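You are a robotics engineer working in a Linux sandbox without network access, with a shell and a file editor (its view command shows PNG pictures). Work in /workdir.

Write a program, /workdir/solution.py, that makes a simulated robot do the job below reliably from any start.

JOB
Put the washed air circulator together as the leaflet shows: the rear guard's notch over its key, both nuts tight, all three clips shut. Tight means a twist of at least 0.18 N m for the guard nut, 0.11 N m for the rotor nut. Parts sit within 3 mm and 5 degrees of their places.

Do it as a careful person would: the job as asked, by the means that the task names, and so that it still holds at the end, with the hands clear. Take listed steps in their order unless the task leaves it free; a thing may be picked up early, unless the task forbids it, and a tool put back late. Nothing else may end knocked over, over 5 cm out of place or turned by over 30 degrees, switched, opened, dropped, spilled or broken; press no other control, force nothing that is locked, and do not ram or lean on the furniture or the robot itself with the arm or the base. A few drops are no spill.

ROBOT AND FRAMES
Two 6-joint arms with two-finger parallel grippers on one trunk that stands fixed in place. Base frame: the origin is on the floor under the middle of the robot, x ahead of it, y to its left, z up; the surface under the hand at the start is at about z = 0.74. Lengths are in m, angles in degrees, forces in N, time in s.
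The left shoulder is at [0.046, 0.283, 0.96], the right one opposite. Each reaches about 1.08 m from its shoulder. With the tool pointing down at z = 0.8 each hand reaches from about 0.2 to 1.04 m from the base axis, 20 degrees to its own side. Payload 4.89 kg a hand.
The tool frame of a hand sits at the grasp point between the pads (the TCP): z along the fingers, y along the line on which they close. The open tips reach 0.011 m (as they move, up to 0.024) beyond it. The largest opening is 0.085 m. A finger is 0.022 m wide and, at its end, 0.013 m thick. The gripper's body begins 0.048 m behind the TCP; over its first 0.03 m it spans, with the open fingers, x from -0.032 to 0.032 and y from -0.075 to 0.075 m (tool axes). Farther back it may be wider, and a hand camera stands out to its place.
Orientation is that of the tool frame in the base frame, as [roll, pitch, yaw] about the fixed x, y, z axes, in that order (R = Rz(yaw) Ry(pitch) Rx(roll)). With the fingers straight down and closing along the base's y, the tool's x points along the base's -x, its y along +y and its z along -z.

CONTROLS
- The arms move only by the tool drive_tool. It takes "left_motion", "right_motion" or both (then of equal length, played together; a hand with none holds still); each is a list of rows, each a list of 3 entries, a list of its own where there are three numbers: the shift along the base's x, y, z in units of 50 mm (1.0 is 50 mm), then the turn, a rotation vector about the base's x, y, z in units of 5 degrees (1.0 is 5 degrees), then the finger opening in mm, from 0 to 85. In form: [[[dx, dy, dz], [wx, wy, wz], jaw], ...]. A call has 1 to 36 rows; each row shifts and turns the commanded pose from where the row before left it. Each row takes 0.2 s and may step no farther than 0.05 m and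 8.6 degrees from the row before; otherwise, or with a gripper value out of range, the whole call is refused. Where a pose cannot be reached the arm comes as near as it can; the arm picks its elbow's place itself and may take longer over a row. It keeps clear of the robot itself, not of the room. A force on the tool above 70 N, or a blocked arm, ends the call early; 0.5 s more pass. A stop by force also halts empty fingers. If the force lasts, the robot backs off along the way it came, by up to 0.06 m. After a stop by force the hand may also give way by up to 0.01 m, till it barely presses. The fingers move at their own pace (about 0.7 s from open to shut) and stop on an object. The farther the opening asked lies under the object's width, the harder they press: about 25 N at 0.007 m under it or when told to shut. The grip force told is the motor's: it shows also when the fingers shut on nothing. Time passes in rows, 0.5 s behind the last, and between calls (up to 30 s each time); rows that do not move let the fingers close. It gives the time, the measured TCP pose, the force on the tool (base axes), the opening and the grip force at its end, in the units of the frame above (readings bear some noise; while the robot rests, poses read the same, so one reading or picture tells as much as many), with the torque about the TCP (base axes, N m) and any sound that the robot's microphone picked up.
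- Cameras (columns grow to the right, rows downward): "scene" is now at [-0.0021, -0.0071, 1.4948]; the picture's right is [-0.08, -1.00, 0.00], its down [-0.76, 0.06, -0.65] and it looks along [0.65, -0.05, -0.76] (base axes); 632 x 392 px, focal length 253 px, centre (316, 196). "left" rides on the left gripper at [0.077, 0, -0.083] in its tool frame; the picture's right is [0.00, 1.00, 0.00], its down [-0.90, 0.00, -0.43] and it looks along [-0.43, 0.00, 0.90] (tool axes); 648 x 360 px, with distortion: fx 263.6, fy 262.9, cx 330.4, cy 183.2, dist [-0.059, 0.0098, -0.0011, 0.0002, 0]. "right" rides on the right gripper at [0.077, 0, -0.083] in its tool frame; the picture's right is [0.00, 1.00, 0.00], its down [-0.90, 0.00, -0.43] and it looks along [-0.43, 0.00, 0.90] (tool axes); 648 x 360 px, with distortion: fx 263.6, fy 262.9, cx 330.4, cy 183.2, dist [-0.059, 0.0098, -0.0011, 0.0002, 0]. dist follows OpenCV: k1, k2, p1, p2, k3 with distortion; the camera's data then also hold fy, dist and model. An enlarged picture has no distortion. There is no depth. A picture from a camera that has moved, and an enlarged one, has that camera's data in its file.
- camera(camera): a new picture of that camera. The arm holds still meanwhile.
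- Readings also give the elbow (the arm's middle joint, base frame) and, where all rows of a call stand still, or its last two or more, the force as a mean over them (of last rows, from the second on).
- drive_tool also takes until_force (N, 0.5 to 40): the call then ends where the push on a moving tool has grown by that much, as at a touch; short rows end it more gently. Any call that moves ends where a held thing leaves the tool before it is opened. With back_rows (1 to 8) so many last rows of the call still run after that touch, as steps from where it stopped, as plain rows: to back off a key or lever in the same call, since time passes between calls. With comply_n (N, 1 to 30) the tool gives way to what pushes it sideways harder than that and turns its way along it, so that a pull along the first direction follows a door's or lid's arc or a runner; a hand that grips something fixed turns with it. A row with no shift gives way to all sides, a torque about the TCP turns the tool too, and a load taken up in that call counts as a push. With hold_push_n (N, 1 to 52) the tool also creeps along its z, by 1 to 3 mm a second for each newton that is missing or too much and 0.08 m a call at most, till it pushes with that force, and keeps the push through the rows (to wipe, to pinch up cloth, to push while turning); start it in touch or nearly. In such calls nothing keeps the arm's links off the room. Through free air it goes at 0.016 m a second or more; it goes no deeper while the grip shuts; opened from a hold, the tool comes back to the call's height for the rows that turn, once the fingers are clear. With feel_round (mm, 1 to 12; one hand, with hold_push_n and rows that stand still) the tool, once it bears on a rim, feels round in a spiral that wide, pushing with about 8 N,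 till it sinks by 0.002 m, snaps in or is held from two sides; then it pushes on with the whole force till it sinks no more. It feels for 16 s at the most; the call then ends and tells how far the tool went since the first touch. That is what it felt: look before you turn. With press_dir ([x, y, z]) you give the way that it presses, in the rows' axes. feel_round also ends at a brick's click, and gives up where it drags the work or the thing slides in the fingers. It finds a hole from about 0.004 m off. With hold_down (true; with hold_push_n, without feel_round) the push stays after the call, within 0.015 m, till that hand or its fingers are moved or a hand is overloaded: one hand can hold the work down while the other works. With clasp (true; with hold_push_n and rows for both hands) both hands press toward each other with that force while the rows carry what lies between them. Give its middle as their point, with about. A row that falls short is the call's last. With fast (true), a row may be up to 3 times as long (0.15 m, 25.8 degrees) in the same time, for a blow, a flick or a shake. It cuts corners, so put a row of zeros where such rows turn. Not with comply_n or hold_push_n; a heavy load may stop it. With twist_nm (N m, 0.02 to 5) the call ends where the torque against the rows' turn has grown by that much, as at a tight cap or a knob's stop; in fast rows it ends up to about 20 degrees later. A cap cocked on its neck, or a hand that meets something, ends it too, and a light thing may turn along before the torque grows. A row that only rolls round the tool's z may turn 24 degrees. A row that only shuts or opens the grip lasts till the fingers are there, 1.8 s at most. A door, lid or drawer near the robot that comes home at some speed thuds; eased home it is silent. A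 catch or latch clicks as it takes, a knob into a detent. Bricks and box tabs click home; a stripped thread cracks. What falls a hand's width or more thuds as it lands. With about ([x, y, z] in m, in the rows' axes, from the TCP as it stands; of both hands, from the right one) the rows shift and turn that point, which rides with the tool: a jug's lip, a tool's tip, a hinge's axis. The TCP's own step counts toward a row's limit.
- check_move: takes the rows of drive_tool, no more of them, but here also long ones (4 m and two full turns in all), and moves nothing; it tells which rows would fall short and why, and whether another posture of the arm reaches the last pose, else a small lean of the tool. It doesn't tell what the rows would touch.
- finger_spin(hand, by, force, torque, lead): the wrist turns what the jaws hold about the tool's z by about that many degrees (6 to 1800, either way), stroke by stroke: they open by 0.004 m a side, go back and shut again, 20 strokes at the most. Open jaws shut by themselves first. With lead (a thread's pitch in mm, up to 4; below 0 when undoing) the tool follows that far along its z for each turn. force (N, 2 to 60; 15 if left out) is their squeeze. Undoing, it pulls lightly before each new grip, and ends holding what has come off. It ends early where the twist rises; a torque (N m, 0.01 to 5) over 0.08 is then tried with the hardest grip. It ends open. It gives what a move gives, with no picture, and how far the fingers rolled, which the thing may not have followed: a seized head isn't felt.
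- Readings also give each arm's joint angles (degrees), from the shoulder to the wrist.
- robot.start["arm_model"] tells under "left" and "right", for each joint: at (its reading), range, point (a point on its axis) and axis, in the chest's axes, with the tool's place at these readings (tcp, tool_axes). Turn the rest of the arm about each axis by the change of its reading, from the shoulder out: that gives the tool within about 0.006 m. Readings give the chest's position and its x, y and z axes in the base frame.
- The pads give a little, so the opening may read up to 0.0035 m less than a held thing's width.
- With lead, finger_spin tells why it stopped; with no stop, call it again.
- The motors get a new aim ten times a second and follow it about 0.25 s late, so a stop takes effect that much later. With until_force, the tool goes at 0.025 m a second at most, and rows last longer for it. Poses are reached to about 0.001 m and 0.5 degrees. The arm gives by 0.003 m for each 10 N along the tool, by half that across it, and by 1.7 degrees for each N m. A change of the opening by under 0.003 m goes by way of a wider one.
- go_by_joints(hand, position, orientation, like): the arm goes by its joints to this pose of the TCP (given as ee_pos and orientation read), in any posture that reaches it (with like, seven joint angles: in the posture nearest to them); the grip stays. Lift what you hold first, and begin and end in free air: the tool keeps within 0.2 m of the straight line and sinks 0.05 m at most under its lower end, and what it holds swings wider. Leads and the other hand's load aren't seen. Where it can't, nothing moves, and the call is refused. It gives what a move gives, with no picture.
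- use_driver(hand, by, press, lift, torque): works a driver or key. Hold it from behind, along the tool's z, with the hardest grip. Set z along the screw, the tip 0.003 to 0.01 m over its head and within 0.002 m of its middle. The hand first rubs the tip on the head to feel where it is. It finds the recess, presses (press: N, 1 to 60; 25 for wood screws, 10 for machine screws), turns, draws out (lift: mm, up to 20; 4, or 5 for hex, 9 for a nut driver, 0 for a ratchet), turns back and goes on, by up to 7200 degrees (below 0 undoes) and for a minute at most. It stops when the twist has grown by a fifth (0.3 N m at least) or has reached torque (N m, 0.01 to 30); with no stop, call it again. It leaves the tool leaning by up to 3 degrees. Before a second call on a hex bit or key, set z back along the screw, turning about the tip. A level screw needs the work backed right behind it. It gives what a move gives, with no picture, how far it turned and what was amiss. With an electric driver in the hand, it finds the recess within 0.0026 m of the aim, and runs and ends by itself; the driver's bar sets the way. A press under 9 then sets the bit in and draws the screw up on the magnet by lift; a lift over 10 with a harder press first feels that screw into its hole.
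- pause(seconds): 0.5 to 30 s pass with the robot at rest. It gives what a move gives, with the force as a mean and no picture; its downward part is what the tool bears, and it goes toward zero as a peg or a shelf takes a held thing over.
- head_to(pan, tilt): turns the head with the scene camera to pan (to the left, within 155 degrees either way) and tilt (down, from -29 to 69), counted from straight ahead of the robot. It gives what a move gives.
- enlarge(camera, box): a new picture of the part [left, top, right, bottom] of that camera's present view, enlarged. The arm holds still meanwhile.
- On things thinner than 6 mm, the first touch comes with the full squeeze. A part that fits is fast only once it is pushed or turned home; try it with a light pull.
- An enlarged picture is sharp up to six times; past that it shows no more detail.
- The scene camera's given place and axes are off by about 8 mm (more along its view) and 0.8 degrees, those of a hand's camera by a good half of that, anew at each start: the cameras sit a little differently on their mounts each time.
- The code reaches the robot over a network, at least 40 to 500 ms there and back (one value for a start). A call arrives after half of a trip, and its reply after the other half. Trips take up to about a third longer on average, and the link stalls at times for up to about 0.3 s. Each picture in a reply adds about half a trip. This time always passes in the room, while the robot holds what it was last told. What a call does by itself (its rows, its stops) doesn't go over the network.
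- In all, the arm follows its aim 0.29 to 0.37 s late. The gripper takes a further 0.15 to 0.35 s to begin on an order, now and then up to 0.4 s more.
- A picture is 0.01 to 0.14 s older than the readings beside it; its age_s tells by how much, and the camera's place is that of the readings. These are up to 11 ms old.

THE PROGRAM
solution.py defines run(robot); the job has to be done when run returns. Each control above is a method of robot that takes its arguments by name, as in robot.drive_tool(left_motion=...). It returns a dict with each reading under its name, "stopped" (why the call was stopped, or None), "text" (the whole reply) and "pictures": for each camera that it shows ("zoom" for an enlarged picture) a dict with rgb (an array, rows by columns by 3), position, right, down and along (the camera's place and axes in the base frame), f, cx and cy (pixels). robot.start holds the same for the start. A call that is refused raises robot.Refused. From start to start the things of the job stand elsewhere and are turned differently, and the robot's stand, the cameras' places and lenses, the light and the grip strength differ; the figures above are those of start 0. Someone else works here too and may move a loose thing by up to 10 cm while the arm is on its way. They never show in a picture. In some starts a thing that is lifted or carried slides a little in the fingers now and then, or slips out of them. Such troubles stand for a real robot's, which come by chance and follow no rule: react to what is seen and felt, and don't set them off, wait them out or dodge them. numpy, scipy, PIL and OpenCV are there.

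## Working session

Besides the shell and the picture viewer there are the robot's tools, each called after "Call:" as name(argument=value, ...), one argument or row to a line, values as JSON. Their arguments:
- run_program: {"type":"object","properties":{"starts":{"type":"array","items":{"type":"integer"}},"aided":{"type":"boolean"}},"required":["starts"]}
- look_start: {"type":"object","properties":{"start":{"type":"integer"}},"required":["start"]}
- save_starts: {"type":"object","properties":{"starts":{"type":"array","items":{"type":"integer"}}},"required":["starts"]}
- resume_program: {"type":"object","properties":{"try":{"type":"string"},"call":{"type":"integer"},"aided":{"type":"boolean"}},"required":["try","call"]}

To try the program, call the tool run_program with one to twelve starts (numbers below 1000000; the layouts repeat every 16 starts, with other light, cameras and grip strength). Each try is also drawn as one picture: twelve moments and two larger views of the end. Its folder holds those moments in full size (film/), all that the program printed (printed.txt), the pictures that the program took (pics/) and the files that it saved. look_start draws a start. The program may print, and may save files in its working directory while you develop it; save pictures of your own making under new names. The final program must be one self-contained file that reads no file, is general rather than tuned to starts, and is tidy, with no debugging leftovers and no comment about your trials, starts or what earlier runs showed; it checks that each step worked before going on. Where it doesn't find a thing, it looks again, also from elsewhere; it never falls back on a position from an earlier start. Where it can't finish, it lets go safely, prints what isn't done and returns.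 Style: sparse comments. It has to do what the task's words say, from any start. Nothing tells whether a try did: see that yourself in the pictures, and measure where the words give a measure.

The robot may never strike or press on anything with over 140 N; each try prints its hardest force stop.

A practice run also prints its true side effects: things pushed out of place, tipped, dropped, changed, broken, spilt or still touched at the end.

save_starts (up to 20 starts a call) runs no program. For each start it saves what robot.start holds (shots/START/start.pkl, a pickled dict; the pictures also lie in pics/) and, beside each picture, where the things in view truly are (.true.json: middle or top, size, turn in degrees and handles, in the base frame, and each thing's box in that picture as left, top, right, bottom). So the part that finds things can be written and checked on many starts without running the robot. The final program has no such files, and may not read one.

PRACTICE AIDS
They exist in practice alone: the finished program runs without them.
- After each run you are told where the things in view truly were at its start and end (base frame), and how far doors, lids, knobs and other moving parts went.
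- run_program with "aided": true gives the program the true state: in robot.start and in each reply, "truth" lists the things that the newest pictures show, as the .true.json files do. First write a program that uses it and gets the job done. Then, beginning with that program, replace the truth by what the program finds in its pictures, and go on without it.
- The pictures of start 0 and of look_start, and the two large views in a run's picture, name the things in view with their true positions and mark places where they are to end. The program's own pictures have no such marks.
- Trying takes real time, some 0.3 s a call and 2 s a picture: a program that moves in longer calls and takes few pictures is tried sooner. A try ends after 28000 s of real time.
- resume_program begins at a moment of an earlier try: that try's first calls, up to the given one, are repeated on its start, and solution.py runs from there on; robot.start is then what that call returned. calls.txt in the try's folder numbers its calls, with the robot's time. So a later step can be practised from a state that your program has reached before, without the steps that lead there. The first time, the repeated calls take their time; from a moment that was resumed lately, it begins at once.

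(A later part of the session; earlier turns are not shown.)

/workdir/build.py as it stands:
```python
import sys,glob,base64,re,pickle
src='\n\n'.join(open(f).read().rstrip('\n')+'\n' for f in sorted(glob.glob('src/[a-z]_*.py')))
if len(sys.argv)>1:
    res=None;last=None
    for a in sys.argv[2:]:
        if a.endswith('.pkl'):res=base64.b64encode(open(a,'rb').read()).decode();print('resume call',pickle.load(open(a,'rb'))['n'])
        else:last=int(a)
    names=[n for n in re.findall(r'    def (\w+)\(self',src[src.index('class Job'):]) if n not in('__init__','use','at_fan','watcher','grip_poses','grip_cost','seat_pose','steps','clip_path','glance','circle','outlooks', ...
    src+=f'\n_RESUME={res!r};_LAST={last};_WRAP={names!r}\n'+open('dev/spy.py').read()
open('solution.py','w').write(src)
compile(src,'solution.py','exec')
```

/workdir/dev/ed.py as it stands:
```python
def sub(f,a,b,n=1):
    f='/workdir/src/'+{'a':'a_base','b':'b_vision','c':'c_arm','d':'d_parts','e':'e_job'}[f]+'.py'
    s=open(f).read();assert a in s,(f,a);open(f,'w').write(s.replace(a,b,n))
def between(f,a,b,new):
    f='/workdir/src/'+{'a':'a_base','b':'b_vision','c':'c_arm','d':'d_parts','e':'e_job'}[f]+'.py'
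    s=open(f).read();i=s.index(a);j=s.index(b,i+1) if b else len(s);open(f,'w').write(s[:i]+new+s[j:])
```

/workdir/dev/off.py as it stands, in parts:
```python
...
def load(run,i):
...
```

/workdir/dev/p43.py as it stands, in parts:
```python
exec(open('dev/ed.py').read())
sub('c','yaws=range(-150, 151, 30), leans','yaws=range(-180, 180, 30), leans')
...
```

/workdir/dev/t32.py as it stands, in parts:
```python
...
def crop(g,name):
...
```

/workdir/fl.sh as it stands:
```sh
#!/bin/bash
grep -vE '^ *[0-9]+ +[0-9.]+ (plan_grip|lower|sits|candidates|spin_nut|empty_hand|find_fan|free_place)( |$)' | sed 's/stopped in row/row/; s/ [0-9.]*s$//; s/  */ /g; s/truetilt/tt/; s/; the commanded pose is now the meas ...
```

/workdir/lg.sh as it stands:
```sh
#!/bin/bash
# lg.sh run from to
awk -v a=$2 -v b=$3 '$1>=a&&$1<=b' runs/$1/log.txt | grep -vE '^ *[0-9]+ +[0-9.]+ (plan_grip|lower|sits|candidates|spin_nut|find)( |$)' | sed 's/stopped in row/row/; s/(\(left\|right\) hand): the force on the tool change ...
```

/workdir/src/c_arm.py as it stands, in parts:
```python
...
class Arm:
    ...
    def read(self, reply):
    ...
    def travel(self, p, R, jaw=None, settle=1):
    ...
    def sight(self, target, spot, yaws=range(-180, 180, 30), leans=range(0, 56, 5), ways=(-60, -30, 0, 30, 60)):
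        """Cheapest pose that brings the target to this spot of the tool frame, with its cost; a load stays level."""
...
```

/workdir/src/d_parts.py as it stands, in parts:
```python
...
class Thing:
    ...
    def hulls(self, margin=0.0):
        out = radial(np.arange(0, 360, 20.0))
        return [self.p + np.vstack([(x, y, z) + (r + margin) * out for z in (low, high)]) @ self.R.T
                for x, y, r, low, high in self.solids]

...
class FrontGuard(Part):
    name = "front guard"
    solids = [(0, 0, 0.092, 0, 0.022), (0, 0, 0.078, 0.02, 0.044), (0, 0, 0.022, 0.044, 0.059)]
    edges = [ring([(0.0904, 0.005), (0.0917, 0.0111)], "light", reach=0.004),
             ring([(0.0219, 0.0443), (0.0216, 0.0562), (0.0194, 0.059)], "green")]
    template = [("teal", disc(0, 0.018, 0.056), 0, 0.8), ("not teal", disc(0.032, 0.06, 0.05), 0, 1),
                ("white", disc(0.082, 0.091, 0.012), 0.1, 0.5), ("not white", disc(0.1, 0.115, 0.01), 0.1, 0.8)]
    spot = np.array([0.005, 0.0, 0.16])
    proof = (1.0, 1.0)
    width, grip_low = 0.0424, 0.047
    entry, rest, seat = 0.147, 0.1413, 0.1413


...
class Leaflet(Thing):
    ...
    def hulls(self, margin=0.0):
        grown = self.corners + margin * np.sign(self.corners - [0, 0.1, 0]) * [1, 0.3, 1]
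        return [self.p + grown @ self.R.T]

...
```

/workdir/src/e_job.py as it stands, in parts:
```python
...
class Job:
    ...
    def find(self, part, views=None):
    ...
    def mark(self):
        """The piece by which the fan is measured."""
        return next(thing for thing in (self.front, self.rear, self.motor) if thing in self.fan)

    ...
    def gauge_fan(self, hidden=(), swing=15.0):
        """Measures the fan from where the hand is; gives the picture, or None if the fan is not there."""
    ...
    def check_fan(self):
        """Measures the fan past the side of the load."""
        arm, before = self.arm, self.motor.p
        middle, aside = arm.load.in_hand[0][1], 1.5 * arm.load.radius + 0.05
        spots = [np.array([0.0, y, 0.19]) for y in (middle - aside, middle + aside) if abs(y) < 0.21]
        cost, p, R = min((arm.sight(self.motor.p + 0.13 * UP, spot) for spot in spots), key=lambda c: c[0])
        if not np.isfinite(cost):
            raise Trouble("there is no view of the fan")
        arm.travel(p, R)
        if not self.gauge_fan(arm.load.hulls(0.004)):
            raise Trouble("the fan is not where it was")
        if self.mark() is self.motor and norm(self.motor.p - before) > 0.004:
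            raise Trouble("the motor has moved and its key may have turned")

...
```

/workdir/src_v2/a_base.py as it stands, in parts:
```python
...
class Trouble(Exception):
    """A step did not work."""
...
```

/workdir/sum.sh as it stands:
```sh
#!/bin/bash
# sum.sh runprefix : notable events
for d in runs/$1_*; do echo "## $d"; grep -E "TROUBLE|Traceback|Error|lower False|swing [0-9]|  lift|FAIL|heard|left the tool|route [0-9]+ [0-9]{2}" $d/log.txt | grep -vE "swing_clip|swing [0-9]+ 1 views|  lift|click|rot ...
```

```bash
cd /workdir; ./lg.sh 036_start87 212 232 170; python3 dev/g.py 036_start86:395,398 036_start87:219,222 || python3 dev/g.py 036_start86:395,398 036_start87:219
```

```text
 212 797.3 gauge front guard ok [94 97] p [ 722.2 -188.3 -0. ] moved [-0.2 -0.3 -0. ] tilt 0.0 | err [-1.8 -0.3 0.5] tt 0
 215 804.1 grip 0 gap 42.8
 217 805.9 gauge front guard HELD ok [91 98] p [ 723. -188.2 30.2] moved [ 0. -0.5 -0.1] tilt 0.1 | err [-2. -0.1 -0.3] tt 0
 219 811.3 gauge rear guard FAIL [ 23 14 11 12 64 100] p [760.4 126.1 104.3] moved [0. 0. 0.] tilt 0.0 | err [-1.3 -0.2 -0.7] tt 0 dyaw 0.4
 219 811.3 !! TROUBLE the fan is not where it was
 219 811.3 recover front guard
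 219 811.3 empty_hand
 220 813.9 set_down
 222 818.1 gauge front guard HELD ok [91 98] p [ 722.7 -187.3 28.4] moved [ 0.2 0.2 -0. ] tilt 0.2 | err [-1.4 0.7 -0.1] tt 0
 223 822.3 > drive_tool {'until_force': 3} row 11 FORCE's line, as far along as the tool got {} z 0.8107 gap 0.0428 F [0.2, 0.4, 0.2]
 225 826.2 find_fan
 227 829.7 gauge rear guard ok [100 56 25 10 100 100] p [760.5 126. 104.3] moved [ 0. -0.1 -0. ] tilt 0.0 | err [-1.3 -0.3 -0.7] tt 0 dyaw 0.4
 229 833.9 gauge front guard ok [100 95] p [ 722.2 -188.3 -0. ] moved [-0. -0.1 -0. ] tilt 0.0 | err [-1.8 -0.3 0.5] tt 0
 229 833.9 -> sits False
 229 833.9 open_clips
 231 837.9 gauge rear guard ok [100 54 25 10 100 100] p [760.5 126.1 104.3] moved [ 0. 0.1 -0. ] tilt 0.0 | err [-1.3 -0.2 -0.7] tt 0 dyaw 0.4
 231 837.9 -> plan left lean 5 cost 5
 231 837.9 -> plan left lean 5 cost 5
```

View /workdir/pics/m.png

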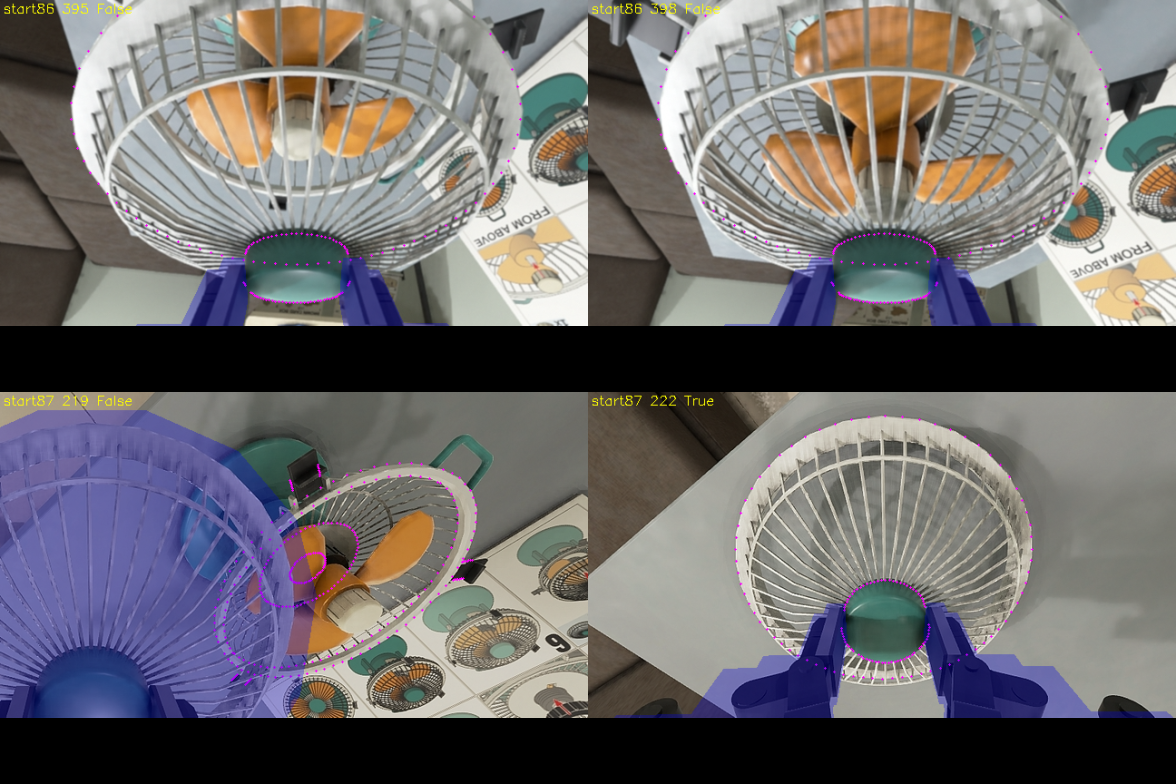

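```bash
cd /workdir; cat > /tmp/e.py <<'E'
exec(open('dev/ed.py').read())
between('e','''        cost, p, R = min((arm.sight(self.motor.p + 0.13''','''        if self.mark() is self.motor and norm''','''        for cost, p, R in sorted((arm.sight(before + 0.13 * UP, spot) for spot in spots), key=lambda c: c[0]):
            if np.isfinite(cost):
                arm.travel(p, R)
                if self.gauge_fan(arm.load.hulls(0.004)):
                    break
        else:
            raise Trouble("the fan is not seen where it was")
''')
sub('d','''    spot = np.array([0.005, 0.0, 0.16])
    proof = (1.0, 1.0)''','''    spot = np.array([0.005, 0.0, 0.16])
    proof = (1.2, 1.2)''')
E
python3 /tmp/e.py; python3 build.py spy
```

```text
(no output)
```

Call:
run_program(
  starts=[88,89,90,91,92,93,94,95,102],
  aided=true,
)

```text
start 88: the program ran to its end; ended at 938 s after 271 calls; force stops 0; side effects: none; picture: runs/039_start88/film.png
truly, at the start (base frame, m): circulator motor middle [0.792, 0.212, 0.824], turned -65.0 degrees; rear wire guard middle [0.787, 0.462, 0.761], turned -5.0 degrees; rotor middle [0.952, -0.194, 0.754], turned -95.0 degrees; front wire guard middle [0.721, -0.219, 0.769], turned 178.0 degrees; guard nut middle [0.812, 0.039, 0.748], turned -34.0 degrees; rotor nut middle [0.928, 0.21, 0.751], turned 70.0 degrees; left guard clip middle [0.699, 0.515, 0.777], turned to -0.0 degrees (shut 90.0, open 0.0); lower guard clip middle [0.776, 0.345, 0.777], turned to -0.0 degrees (shut 90.0, open 0.0)
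truly, at the end (base frame, m): circulator motor middle [0.788, 0.214, 0.824], turned -62.0 degrees; rear wire guard middle [0.796, 0.217, 0.866], turned -62.0 degrees; rotor middle [0.792, 0.214, 0.882], turned -56.0 degrees; front wire guard middle [0.787, 0.214, 0.91], turned -154.0 degrees; guard nut middle [0.788, 0.214, 0.856], turned -108.0 degrees; rotor nut middle [0.788, 0.214, 0.907], turned -140.0 degrees
truly, parts that move: left guard clip turns from 90 (shut) to 0 (open) degrees: -0 at the start, -0 to 90 on the way, 90 at the end; lower guard clip turns from 90 (shut) to 0 (open) degrees: -0 at the start, -0 to 90 on the way, 90 at the end; right guard clip turns from 90 (shut) to 0 (open) degrees: -0 at the start, -0 to 90 on the way, 90 at the end
The air circulator is assembled.

start 89: the program ran to its end; ended at 965 s after 387 calls; force stops 0; side effects: none; picture: runs/039_start89/film.png
truly, at the start (base frame, m): circulator motor middle [0.761, 0.176, 0.824], turned 119.0 degrees; rear wire guard middle [0.764, 0.517, 0.761], turned -106.0 degrees; rotor middle [0.957, -0.137, 0.754], turned -164.0 degrees; front wire guard middle [0.739, -0.077, 0.769], turned -101.0 degrees; guard nut middle [0.929, 0.198, 0.748], turned -57.0 degrees; rotor nut middle [0.868, 0.337, 0.751], turned 116.0 degrees; lower guard clip middle [0.652, 0.55, 0.777], turned to -0.0 degrees (shut 90.0, open 0.0); right guard clip middle [0.78, 0.415, 0.777], turned to -0.0 degrees (shut 90.0, open 0.0)
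truly, at the end (base frame, m): circulator motor middle [0.761, 0.176, 0.824], turned 115.0 degrees; rear wire guard middle [0.752, 0.172, 0.866], turned 115.0 degrees; rotor middle [0.76, 0.171, 0.882], turned -148.0 degrees; front wire guard middle [0.739, -0.077, 0.769], turned -101.0 degrees; guard nut middle [0.761, 0.176, 0.856], turned 162.0 degrees; rotor nut middle [0.873, 0.341, 0.754], turned 104.0 degrees; right guard clip middle [0.673, 0.239, 0.882], turned to -0.0 degrees (shut 90.0, open 0.0)
truly, parts that move: lower guard clip turns from 90 (shut) to 0 (open) degrees: -0 at the start, -0 to -0 on the way, -0 at the end; right guard clip turns from 90 (shut) to 0 (open) degrees: -0 at the start, -0 to -0 on the way, -0 at the end; left guard clip turns from 90 (shut) to 0 (open) degrees: -0 at the start, -0 to -0 on the way, -0 at the end
Looking again, because the fingers did not close on the guard nut.
Looking again, because the rotor nut has left the fingers.
Looking again, because the rotor nut was not found.
Looking again, because the rotor nut was not found.
Looking again, because the rotor nut was not found.
Looking again, because the rotor nut was not found.
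Looking again, because the rotor nut was not found.
Stopped, because the rotor nut was not found. Not done: rotor nut on, rotor nut tight, front guard on, clips shut.

start 90: the program ran to its end; ended at 1055 s after 364 calls; force stops 0; side effects: none; picture: runs/039_start90/film.png
truly, at the start (base frame, m): circulator motor middle [0.771, -0.07, 0.824], turned 155.0 degrees; rear wire guard middle [0.486, -0.211, 0.761], turned 179.0 degrees; rotor middle [0.967, -0.023, 0.754], turned 3.0 degrees; front wire guard middle [1.061, -0.227, 0.769], turned 11.0 degrees; guard nut middle [0.679, -0.329, 0.748], turned 81.0 degrees; rotor nut middle [0.614, 0.019, 0.751], turned -23.0 degrees; left guard clip middle [0.578, -0.256, 0.777], turned to -0.0 degrees (shut 90.0, open 0.0); leaflet middle [0.788, 0.164, 0.873], turned 1.0 degrees; right guard clip middle [0.392, -0.254, 0.777], turned to -0.0 degrees (shut 90.0, open 0.0); lower guard clip middle [0.487, -0.093, 0.777], turned to -0.0 degrees (shut 90.0, open 0.0)
truly, at the end (base frame, m): circulator motor middle [0.771, -0.07, 0.824], turned 153.0 degrees; rear wire guard middle [0.767, -0.078, 0.866], turned 153.0 degrees; rotor middle [0.776, -0.068, 0.882], turned -30.0 degrees; front wire guard middle [0.771, -0.069, 0.91], turned 19.0 degrees; guard nut middle [0.771, -0.07, 0.856], turned 89.0 degrees; rotor nut middle [0.771, -0.07, 0.907], turned 14.0 degrees
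truly, parts that move: left guard clip turns from 90 (shut) to 0 (open) degrees: -0 at the start, -0 to 90 on the way, 90 at the end; right guard clip turns from 90 (shut) to 0 (open) degrees: -0 at the start, -0 to 90 on the way, 90 at the end; lower guard clip turns from 90 (shut) to 0 (open) degrees: -0 at the start, -0 to 90 on the way, 90 at the end
Looking again, because the right arm was stopped: stopped in row 11 (right hand): the held thing left the tool; the commanded pose is now the measured one.
Looking again, because the fingers did not close on the rotor nut.
The air circulator is assembled.

start 91: the program ran to its end; ended at 944 s after 257 calls; force stops 0; side effects: none; picture: runs/039_start91/film.png
truly, at the start (base frame, m): circulator motor middle [0.729, 0.132, 0.824], turned 0.0 degrees; rear wire guard middle [0.779, 0.416, 0.761], turned -121.0 degrees; rotor middle [0.98, -0.2, 0.754], turned 94.0 degrees; front wire guard middle [0.731, -0.136, 0.769], turned 19.0 degrees; guard nut middle [0.904, 0.089, 0.748], turned 16.0 degrees; right guard clip middle [0.769, 0.313, 0.777], turned to -0.0 degrees (shut 90.0, open 0.0); lower guard clip middle [0.678, 0.476, 0.777], turned to -0.0 degrees (shut 90.0, open 0.0); left guard clip middle [0.865, 0.473, 0.777], turned to -0.0 degrees (shut 90.0, open 0.0)
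truly, at the end (base frame, m): circulator motor middle [0.729, 0.133, 0.824], turned -7.0 degrees; rear wire guard middle [0.729, 0.142, 0.866], turned -7.0 degrees; rotor middle [0.724, 0.134, 0.882], turned 119.0 degrees; front wire guard middle [0.729, 0.132, 0.91], turned 36.0 degrees; guard nut middle [0.729, 0.133, 0.856], turned -140.0 degrees; rotor nut middle [0.729, 0.133, 0.907], turned 137.0 degrees; left guard clip middle [0.652, 0.189, 0.892], turned to 90.0 degrees (shut 90.0, open 0.0)
truly, parts that move: right guard clip turns from 90 (shut) to 0 (open) degrees: -0 at the start, -0 to 90 on the way, 90 at the end; lower guard clip turns from 90 (shut) to 0 (open) degrees: -0 at the start, -0 to 90 on the way, 90 at the end; left guard clip turns from 90 (shut) to 0 (open) degrees: -0 at the start, -0 to 90 on the way, 90 at the end
The air circulator is assembled.

start 92: the program ran to its end; ended at 821 s after 240 calls; force stops 0; side effects: none; picture: runs/039_start92/film.png
truly, at the start (base frame, m): circulator motor middle [0.712, 0.175, 0.824], turned 172.0 degrees; rear wire guard middle [0.791, 0.532, 0.761], turned -164.0 degrees; rotor middle [0.95, -0.091, 0.754], turned -147.0 degrees; front wire guard middle [0.734, -0.035, 0.769], turned -86.0 degrees; guard nut middle [0.858, 0.265, 0.748], turned 80.0 degrees; rotor nut middle [0.774, 0.296, 0.751], turned -144.0 degrees; right guard clip middle [0.713, 0.463, 0.777], turned to -0.0 degrees (shut 90.0, open 0.0)
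truly, at the end (base frame, m): circulator motor middle [0.715, 0.179, 0.824], turned 175.0 degrees; rear wire guard middle [0.714, 0.17, 0.866], turned 175.0 degrees; rotor middle [0.717, 0.175, 0.882], turned -123.0 degrees; front wire guard middle [0.716, 0.18, 0.91], turned -71.0 degrees; guard nut middle [0.715, 0.179, 0.856], turned -176.0 degrees; rotor nut middle [0.715, 0.179, 0.907], turned -15.0 degrees; lower guard clip middle [0.723, 0.274, 0.892], turned to 90.0 degrees (shut 90.0, open 0.0)
truly, parts that move: right guard clip turns from 90 (shut) to 0 (open) degrees: -0 at the start, -0 to 90 on the way, 90 at the end; left guard clip turns from 90 (shut) to 0 (open) degrees: -0 at the start, -0 to 90 on the way, 90 at the end; lower guard clip turns from 90 (shut) to 0 (open) degrees: -0 at the start, -0 to 90 on the way, 90 at the end
The air circulator is assembled.

start 93: the program ran to its end; ended at 851 s after 247 calls; force stops 0; side effects: none; picture: runs/039_start93/film.png
truly, at the start (base frame, m): circulator motor middle [0.699, -0.208, 0.824], turned -157.0 degrees; rear wire guard middle [0.433, -0.172, 0.761], turned 10.0 degrees; rotor middle [0.968, -0.016, 0.754], turned -102.0 degrees; front wire guard middle [1.05, -0.246, 0.769], turned -25.0 degrees; guard nut middle [0.559, 0.014, 0.748], turned 97.0 degrees; rotor nut middle [0.676, -0.047, 0.751], turned 167.0 degrees; lower guard clip middle [0.454, -0.287, 0.777], turned to -0.0 degrees (shut 90.0, open 0.0); right guard clip middle [0.517, -0.112, 0.777], turned to -0.0 degrees (shut 90.0, open 0.0); left guard clip middle [0.334, -0.144, 0.777], turned to -0.0 degrees (shut 90.0, open 0.0); leaflet middle [0.824, 0.202, 0.873], turned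 -3.0 degrees
truly, at the end (base frame, m): circulator motor middle [0.698, -0.206, 0.824], turned -165.0 degrees; rear wire guard middle [0.7, -0.215, 0.866], turned -165.0 degrees; rotor middle [0.7, -0.211, 0.882], turned -128.0 degrees; front wire guard middle [0.699, -0.205, 0.91], turned -25.0 degrees; guard nut middle [0.698, -0.206, 0.856], turned 55.0 degrees; rotor nut middle [0.698, -0.206, 0.907], turned -125.0 degrees; right guard clip middle [0.63, -0.273, 0.892], turned to 90.0 degrees (shut 90.0, open 0.0)
truly, parts that move: lower guard clip turns from 90 (shut) to 0 (open) degrees: -0 at the start, -0 to 90 on the way, 90 at the end; right guard clip turns from 90 (shut) to 0 (open) degrees: -0 at the start, -0 to 90 on the way, 90 at the end; left guard clip turns from 90 (shut) to 0 (open) degrees: -0 at the start, -0 to 90 on the way, 90 at the end
The air circulator is assembled.

start 94: the program ran to its end; ended at 987 s after 313 calls; force stops 0; side effects: none; picture: runs/039_start94/film.png
truly, at the start (base frame, m): circulator motor middle [0.81, -0.214, 0.824], turned 162.0 degrees; rear wire guard middle [0.515, -0.176, 0.761], turned -78.0 degrees; rotor middle [0.991, 0.002, 0.754], turned 82.0 degrees; front wire guard middle [1.075, -0.209, 0.769], turned 106.0 degrees; guard nut middle [0.701, -0.06, 0.748], turned 38.0 degrees; rotor nut middle [0.594, -0.022, 0.751], turned 151.0 degrees; right guard clip middle [0.579, -0.258, 0.777], turned to -0.0 degrees (shut 90.0, open 0.0); leaflet middle [0.786, 0.216, 0.873], turned 1.0 degrees; left guard clip middle [0.539, -0.076, 0.777], turned to -0.0 degrees (shut 90.0, open 0.0); lower guard clip middle [0.401, -0.201, 0.777], turned to -0.0 degrees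 (shut 90.0, open 0.0)
truly, at the end (base frame, m): circulator motor middle [0.811, -0.213, 0.824], turned 157.0 degrees; rear wire guard middle [0.807, -0.222, 0.866], turned 156.0 degrees; rotor middle [0.808, -0.21, 0.882], turned 84.0 degrees; front wire guard middle [0.812, -0.214, 0.91], turned 100.0 degrees; guard nut middle [0.811, -0.213, 0.856], turned 27.0 degrees; rotor nut middle [0.811, -0.213, 0.907], turned 139.0 degrees
truly, parts that move: right guard clip turns from 90 (shut) to 0 (open) degrees: -0 at the start, -0 to 90 on the way, 90 at the end; left guard clip turns from 90 (shut) to 0 (open) degrees: -0 at the start, -0 to 90 on the way, 90 at the end; lower guard clip turns from 90 (shut) to 0 (open) degrees: -0 at the start, -0 to 90 on the way, 90 at the end
Looking again, because the right arm was stopped: stopped in row 17 (right hand): the held thing left the tool; the commanded pose is now the measured one.
The air circulator is assembled.

start 95: the program ran to its end; ended at 1416 s after 522 calls; force stops 0; side effects: none; picture: runs/039_start95/film.png
truly, at the start (base frame, m): circulator motor middle [0.807, 0.105, 0.824], turned 135.0 degrees; rear wire guard middle [0.777, 0.407, 0.761], turned 46.0 degrees; rotor middle [0.928, -0.152, 0.754], turned -174.0 degrees; front wire guard middle [0.725, -0.176, 0.769], turned 78.0 degrees; guard nut middle [0.96, 0.067, 0.748], turned 140.0 degrees; rotor nut middle [0.984, 0.147, 0.751], turned -40.0 degrees; left guard clip middle [0.68, 0.37, 0.777], turned to -0.0 degrees (shut 90.0, open 0.0); lower guard clip middle [0.861, 0.326, 0.777], turned to -0.0 degrees (shut 90.0, open 0.0)
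truly, at the end (base frame, m): circulator motor middle [0.807, 0.105, 0.824], turned 131.0 degrees; rear wire guard middle [0.8, 0.099, 0.866], turned 131.0 degrees; rotor middle [0.806, 0.101, 0.882], turned -153.0 degrees; front wire guard middle [0.77, 0.073, 0.916], turned 84.0 degrees; guard nut middle [0.807, 0.105, 0.856], turned -174.0 degrees; rotor nut middle [0.807, 0.105, 0.907], turned 27.0 degrees
truly, parts that move: left guard clip turns from 90 (shut) to 0 (open) degrees: -0 at the start, -0 to -0 on the way, -0 at the end; lower guard clip turns from 90 (shut) to 0 (open) degrees: -0 at the start, -0 to -0 on the way, -0 at the end; right guard clip turns from 90 (shut) to 0 (open) degrees: -0 at the start, -0 to -0 on the way, -0 at the end
Looking again, because the hand met something at the guard nut.
Looking again, because the left arm was stopped: stopped in row 11 (left hand): the held thing left the tool; the commanded pose is now the measured one.
Looking again, because the fan was not found.
Looking again, because the fan was not found.
Looking again, because the fan was not found.
Looking again, because the fan was not found.
Looking again, because the fan was not found.
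Stopped, because the fan was not found. Not done: front guard on, clips shut.

start 102: the program ran to its end; ended at 1112 s after 311 calls; force stops 0; side effects: none; picture: runs/039_start102/film.png
truly, at the start (base frame, m): circulator motor middle [0.798, -0.046, 0.824], turned -18.0 degrees; rear wire guard middle [0.55, -0.11, 0.761], turned 99.0 degrees; rotor middle [1.079, 0.137, 0.754], turned -105.0 degrees; front wire guard middle [1.028, -0.118, 0.769], turned -174.0 degrees; guard nut middle [0.665, 0.109, 0.748], turned -53.0 degrees; rotor nut middle [0.814, 0.129, 0.751], turned -154.0 degrees; left guard clip middle [0.52, -0.208, 0.777], turned to -0.0 degrees (shut 90.0, open 0.0); lower guard clip middle [0.666, -0.092, 0.777], turned to -0.0 degrees (shut 90.0, open 0.0); right guard clip middle [0.492, -0.024, 0.777], turned to -0.0 degrees (shut 90.0, open 0.0); leaflet middle [0.759, 0.288, 0.873], turned -1.0 degrees
truly, at the end (base frame, m): circulator motor middle [0.795, -0.045, 0.824], turned -19.0 degrees; rear wire guard middle [0.799, -0.035, 0.866], turned -19.0 degrees; rotor middle [0.8, -0.046, 0.882], turned -69.0 degrees; front wire guard middle [0.795, -0.045, 0.91], turned -175.0 degrees; guard nut middle [0.795, -0.045, 0.856], turned -22.0 degrees; rotor nut middle [0.795, -0.045, 0.907], turned -106.0 degrees
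truly, parts that move: left guard clip turns from 90 (shut) to 0 (open) degrees: -0 at the start, -0 to 90 on the way, 90 at the end; lower guard clip turns from 90 (shut) to 0 (open) degrees: -0 at the start, -0 to 90 on the way, 90 at the end; right guard clip turns from 90 (shut) to 0 (open) degrees: -0 at the start, -0 to 90 on the way, 90 at the end
The air circulator is assembled.
```

```bash
cd /workdir; ./sum.sh 039 150 12; python3 - <<'E'
from PIL import Image
import glob
ims=[Image.open(f'runs/039_start{s}/film.png') for s in (89,95)]
W=Image.new('RGB',(1280,800))
for i,im in enumerate(ims):W.paste(im.crop((0,600,1280,1000)),(0,400*i))
W.save('pics/m.png')
E
```

```text
## runs/039_start102
## runs/039_start88
## runs/039_start89
 81 209.8 !! TROUBLE the fingers did not close on the guard nut
 87 222.9 gauge guard nut FAIL [0 0 0] p [928.7 197.5 0. ] moved [0. 0. 0.] tilt 0.0 | err [30.7 73.5 -0.5] tt 0
 89 225.8 gauge guard nut FAIL [0 0 0] p [928.7 197.5 0. ] moved [0. 0. 0.] tilt 0.0 | err [30.7 73.5 -0.5] tt 0
 168 562.5 !! TROUBLE the rotor nut has left the fingers
 169 563.3 > {} row 1 (left hand): the held thing left the tool {} z 0.7989 gap 0.0 F [0.6, -0.1, 0.1]
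 175 575.2 gauge rotor nut FAIL [47] p [867.5 336.3 0. ] moved [0. 0. 0.] tilt 0.0 | err [-5.5 -4.7 -3.5] tt 86
 177 577.8 gauge rotor nut FAIL [41] p [867.5 336.3 0. ] moved [0. 0. 0.] tilt 0.0 | err [-5.5 -4.7 -3.5] tt 86
 181 584.2 gauge rotor nut FAIL [43] p [873.1 340. 0. ] moved [0. 0. 0.] tilt 0.0 | err [ 0.1 -1. -3.5] tt 86
 183 586.7 gauge rotor nut FAIL [41] p [873.1 340. 0. ] moved [0. 0. 0.] tilt 0.0 | err [ 0.1 -1. -3.5] tt 86
 186 596.7 gauge rotor nut FAIL [0] p [1238.9 -301.3 0. ] moved [0. 0. 0.] tilt 0.0 | err [ 365.9 -642.3 -3.5] tt 86
 188 599.0 gauge rotor nut FAIL [0] p [1177.7 -303.3 0. ] moved [0. 0. 0.] tilt 0.0 | err [ 304.7 -644.3 -3.5] tt 86
 190 601.3 gauge rotor nut FAIL [0] p [1177.7 -303.3 0. ] moved [0. 0. 0.] tilt 0.0 | err [ 304.7 -644.3 -3.5] tt 86
## runs/039_start90
 157 496.6 > {} row 11 (right hand): the held thing left the tool {} z 0.9127 gap 0.0 F [-0.7, 0.6, 0.3]
 157 496.6 !! TROUBLE the right arm was stopped: row 11 (right hand): the held thing left the tool
 164 508.8 gauge rotor FAIL [8 4] p [457.4 79.8 0. ] moved [0. 0. 0.] tilt 0.0 | err [0.] tt 0
 166 510.9 gauge rotor FAIL [8 0] p [457.4 79.8 0. ] moved [0. 0. 0.] tilt 0.0 | err [0.] tt 0
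 195 571.3 !! TROUBLE the fingers did not close on the rotor nut
 201 582.5 gauge rotor nut FAIL [0] p [613.7 20.5 0. ] moved [0. 0. 0.] tilt 0.0 | err [-73.3 10.5 -0.5] tt 0
 203 584.5 gauge rotor nut FAIL [0] p [613.7 20.5 0. ] moved [0. 0. 0.] tilt 0.0 | err [-73.3 10.5 -0.5] tt 0
 207 592.9 gauge rotor nut FAIL [11] p [ 985.4 -624.7 0. ] moved [0. 0. 0.] tilt 0.0 | err [ 298.4 -634.7 -0.5] tt 0
 209 594.9 gauge rotor nut FAIL [11] p [ 985.4 -624.7 0. ] moved [0. 0. 0.] tilt 0.0 | err [ 298.4 -634.7 -0.5] tt 0
 211 598.2 gauge rotor nut FAIL [0] p [1042. -350. 0.] moved [0. 0. 0.] tilt 0.0 | err [ 355. -360. -0.5] tt 0
 213 600.3 gauge rotor nut FAIL [0] p [1042. -350. 0.] moved [0. 0. 0.] tilt 0.0 | err [ 355. -360. -0.5] tt 0
 215 603.3 gauge rotor nut FAIL [9] p [ 981.1 -586.3 0. ] moved [0. 0. 0.] tilt 0.0 | err [ 294.1 -596.3 -0.5] tt 0
## runs/039_start91
 247 914.1 swing 0 6 views 40 true [41.8]
## runs/039_start92
## runs/039_start93
 194 734.7 swing 240 6 views 0 true [-0.0]
## runs/039_start94
 71 167.5 > {} row 17 (right hand): the held thing left the tool {'heard': 'thud'} z 0.8787 gap 0.0002 F [1.0, -0.4, -0.3]
 71 167.5 !! TROUBLE the right arm was stopped: row 17 (right hand): the held thing left the tool
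 88 200.7 gauge rotor FAIL [10 0] p [813.1 25.7 0. ] moved [0. 0. 0.] tilt 0.0 | err [0.] tt 0
 90 203.3 gauge rotor FAIL [11 0] p [813.1 25.7 0. ] moved [0. 0. 0.] tilt 0.0 | err [0.] tt 0
## runs/039_start95
 70 175.1 !! TROUBLE the hand met something at the guard nut
 84 208.5 gauge guard nut FAIL [11 6 6] p [960.5 68.1 0. ] moved [0. 0. 0.] tilt 0.0 | err [-47.5 -36.9 -0.5] tt 0
 86 211.2 gauge guard nut FAIL [9 0 6] p [960.5 68.1 0. ] moved [0. 0. 0.] tilt 0.0 | err [-47.5 -36.9 -0.5] tt 0
 131 312.0 gauge rear guard HELD FAIL [68 35 87 91 85 71] p [805.8 106.8 196.3] moved [0. 0. 0.] tilt 0.1 | err [-0.9 0.2 0.3] tt 0 dyaw -0.6
 271 920.8 swing 120 6 views 0 true [-0.0]
 281 944.9 > {} row 11 (left hand): the held thing left the tool {} z 1.0139 gap 0.0001 F [-0.1, 0.6, 0.2]
 281 944.9 !! TROUBLE the left arm was stopped: row 11 (left hand): the held thing left the tool
 286 951.4 gauge rear guard FAIL [63 27 29 14 57 42] p [808.2 107.1 105.1] moved [0. 0. 0.] tilt 0.0 | err [1. 1.9 0.1] tt 0 dyaw 0.0
 301 985.7 gauge rear guard FAIL [ 5 1 1 14 0 9] p [1157.7 -488.8 105.1] moved [0. 0. 0.] tilt 0.0 | err [ 350.6 -594. 0.1] tt 0 dyaw 0.0
 304 995.3 gauge rear guard FAIL [ 9 12 23 25 33 38] p [812. 107. 105.1] moved [0. 0. 0.] tilt 0.0 | err [4.8 1.8 0.1] tt 0 dyaw 0.0
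 307 1004.5 gauge rear guard FAIL [ 0 2 1 2 14 0] p [1123. -433.7 105.1] moved [0. 0. 0.] tilt 0.0 | err [ 315.8 -538.9 0.1] tt 0 dyaw 0.0
 323 1031.5 gauge rear guard FAIL [68 12 15 6 33 52] p [808.8 110.4 105.1] moved [0. 0. 0.] tilt 0.0 | err [1.6 5.2 0.1] tt 0 dyaw 0.0
```

View /workdir/pics/m.png

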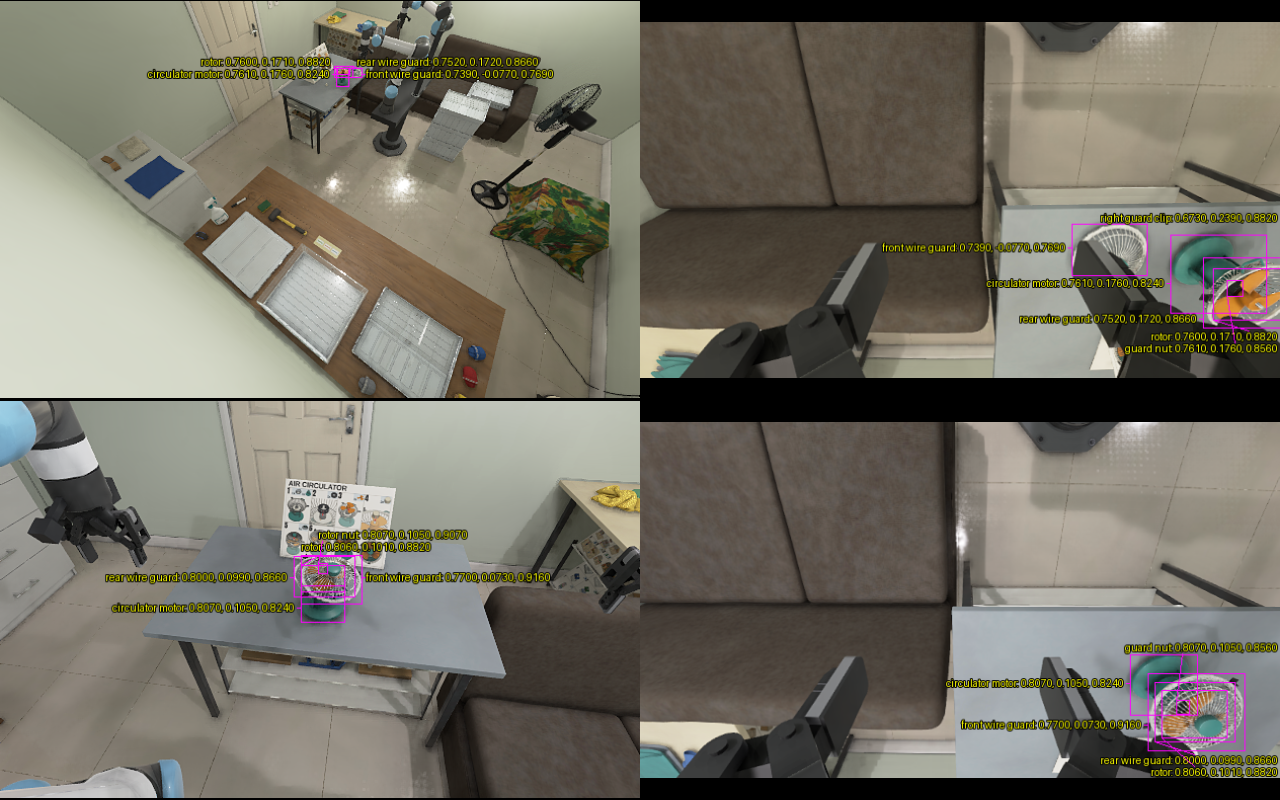

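```bash
cd /workdir; ./lg.sh 039_start89 158 176 170; ./lg.sh 039_start95 274 287 170; python3 dev/g.py 039_start89:175,181 039_start95:286,323
```

```text
 160 538.7 gauge rotor ok [97 33] p [760.3 175.7 127.3] moved [-0.3 0.1 -0.4] tilt 0.2 | err [-0.7] tt 0
 160 538.7 -> sits True
 160 538.7 ===== 9 rotor nut on
 161 540.0 -> sits False
 161 540.0 -> plan left lean 0 cost 5
 161 540.0 -> plan left lean 0 cost 5
 164 554.3 gauge rotor nut ok [94] p [867.8 336.4 0. ] moved [-0. 0. 0.] tilt 0.0 | err [-0.2 -0.6 -0.5] tt 0
 167 560.7 grip 0 gap 27.7
 168 562.5 !! TROUBLE the rotor nut has left the fingers
 168 562.5 recover rotor nut
 168 562.5 empty_hand
 169 563.3 > drive_tool {} row 1 (left hand): the held thing left the tool; the commanded pose is now the measured one {} z 0.7989 gap 0.0 F [0.6, -0.1, 0.1]
 171 566.9 find_fan
 173 571.0 gauge rear guard ok [100 47 26 8 95 100] p [759.7 175.9 104.5] moved [ 0.2 0.4 -0. ] tilt 0.0 | err [-0.9 -0.1 -0.5] tt 0 dyaw -0.3
 175 575.2 gauge rotor nut FAIL [47] p [867.5 336.3 0. ] moved [0. 0. 0.] tilt 0.0 | err [-5.5 -4.7 -3.5] tt 86
 276 934.9 grip 0 gap 42.3
 278 936.7 gauge front guard HELD ok [88 96] p [ 726. -173. 30.2] moved [ 1.4 1.9 -0.5] tilt 0.2 | err [-0.1 1.1 -0.3] tt 0
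 280 941.6 gauge rear guard ok [76 65 0 0 85 71] p [808.2 107.1 105.1] moved [1.2 0.3 0. ] tilt 0.0 | err [1. 1.9 0.1] tt 0 dyaw 0.0
 281 944.9 > drive_tool {} row 11 (left hand): the held thing left the tool; the commanded pose is now the measured one {} z 1.0139 gap 0.0001 F [-0.1, 0.6, 0.2]
 281 944.9 !! TROUBLE the left arm was stopped: row 11 (left hand): the held thing left the tool; the commanded pose is now the measured one
 281 944.9 recover front guard
 281 944.9 empty_hand
 284 949.7 find_fan
 286 951.4 gauge rear guard FAIL [63 27 29 14 57 42] p [808.2 107.1 105.1] moved [0. 0. 0.] tilt 0.0 | err [1. 1.9 0.1] tt 0 dyaw 0.0
```

View /workdir/pics/m.png

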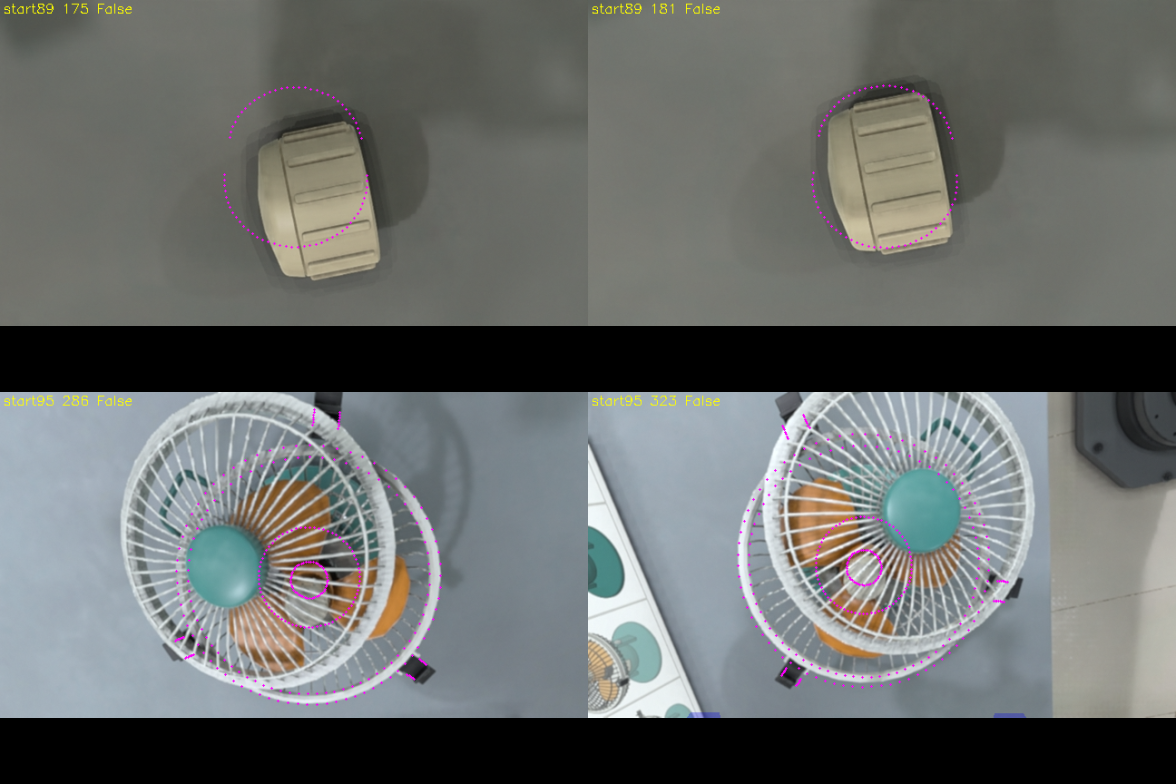

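```bash
cd /workdir; python3 - <<'E'
import glob,re
n=0
for f in sorted(glob.glob('runs/*/log.txt')):
    if int(f[5:8])<20:continue
    n+=1;step='';last=None
    L=open(f).read().split('\n')
    for i,l in enumerate(L):
        if '=====' in l:step=l.split('=====')[1]
        if 'left the tool' in l and '>' in l:
            m=re.search(r' z ([\d.]+)',l)
            nm=next((x for x in L[i:i+60] if 'gauge' in x and any(k in x for k in ['rotor','nut','front guard']+(['rear guard'] if 'rear' in step else [])) and 'truetilt' in x),'')
            print(f[5:-8],step,'z',m and m[1],nm[nm.find('truetilt'):][:12])
print(n)
E
```

```text
023_start38  11 front guard on z 1.0033 truetilt 0 0
023_start42  6 guard nut on z 0.9138 truetilt 0 0
023_start42  11 front guard on z 0.906 truetilt 0 0
023_start46  8 rotor on z 0.8702 truetilt 0 0
023_start46  12 clips shut z 0.9175 truetilt 0 0
023_start46  12 clips shut z 0.9195 truetilt 0 0
027_start48  12 clips shut z 0.9187 truetilt 0 0
027_start49  12 clips shut z 0.9181 truetilt 0 0
027_start50  11 front guard on z 0.8411 truetilt 0 0
027_start53  12 clips shut z 0.9183 truetilt 0 0
027_start55  12 clips shut z 0.9186 truetilt 0 0
027_start55  12 clips shut z 0.9187 truetilt 0 0
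028_start52  8 rotor on z 0.8675 truetilt 0 0
028_start52  12 clips shut z 0.9183 truetilt 0 0
028_start61  5 rear guard on z 0.96 truetilt 0 d
028_start61  6 guard nut on z 0.8735 truetilt 0 0
028_start61  12 clips shut z 0.9198 truetilt 0 0
035_start67  12 clips shut z 0.9153 truetilt 0 0
035_start68  12 clips shut z 0.9176 truetilt 0 0
035_start74  2 rotor within reach z 0.8373 truetilt 0 0
035_start74  12 clips shut z 0.917 truetilt 0 0
035_start74  12 clips shut z 0.9189 truetilt 0 0
036_start81  11 front guard on z 0.8416 truetilt 0 0
036_start82  12 clips shut z 0.917 truetilt 0 0
036_start83  12 clips shut z 0.9177 truetilt 0 0
036_start83  12 clips shut z 0.917 truetilt 0 0
036_start84  12 clips shut z 0.9176 truetilt 0 0
036_start85  11 front guard on z 1.1575 truetilt 0 0
036_start85  12 clips shut z 0.918 truetilt 0 0
036_start87  8 rotor on z 1.0061 truetilt 1 0
036_start87  11 front guard on z 0.8403 truetilt 0 0
036_start87  12 clips shut z 0.9178 truetilt 0 0
039_start102  12 clips shut z 0.9165 truetilt 0 0
039_start88  12 clips shut z 0.9166 truetilt 0 0
039_start88  12 clips shut z 0.9193 truetilt 0 0
039_start88  12 clips shut z 0.9171 truetilt 0 0
039_start89  9 rotor nut on z 0.7989 truetilt 86 
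039_start90  8 rotor on z 0.9127 truetilt 0 0
039_start90  12 clips shut z 0.9173 truetilt 0 0
039_start90  12 clips shut z 0.9161 truetilt 0 0
039_start90  12 clips shut z 0.9163 truetilt 0 0
039_start93  12 clips shut z 0.9154 truetilt 0 0
039_start94  2 rotor within reach z 0.8787 truetilt 0 0
039_start94  12 clips shut z 0.917 truetilt 0 0
039_start95  11 front guard on z 1.0139 
40
```

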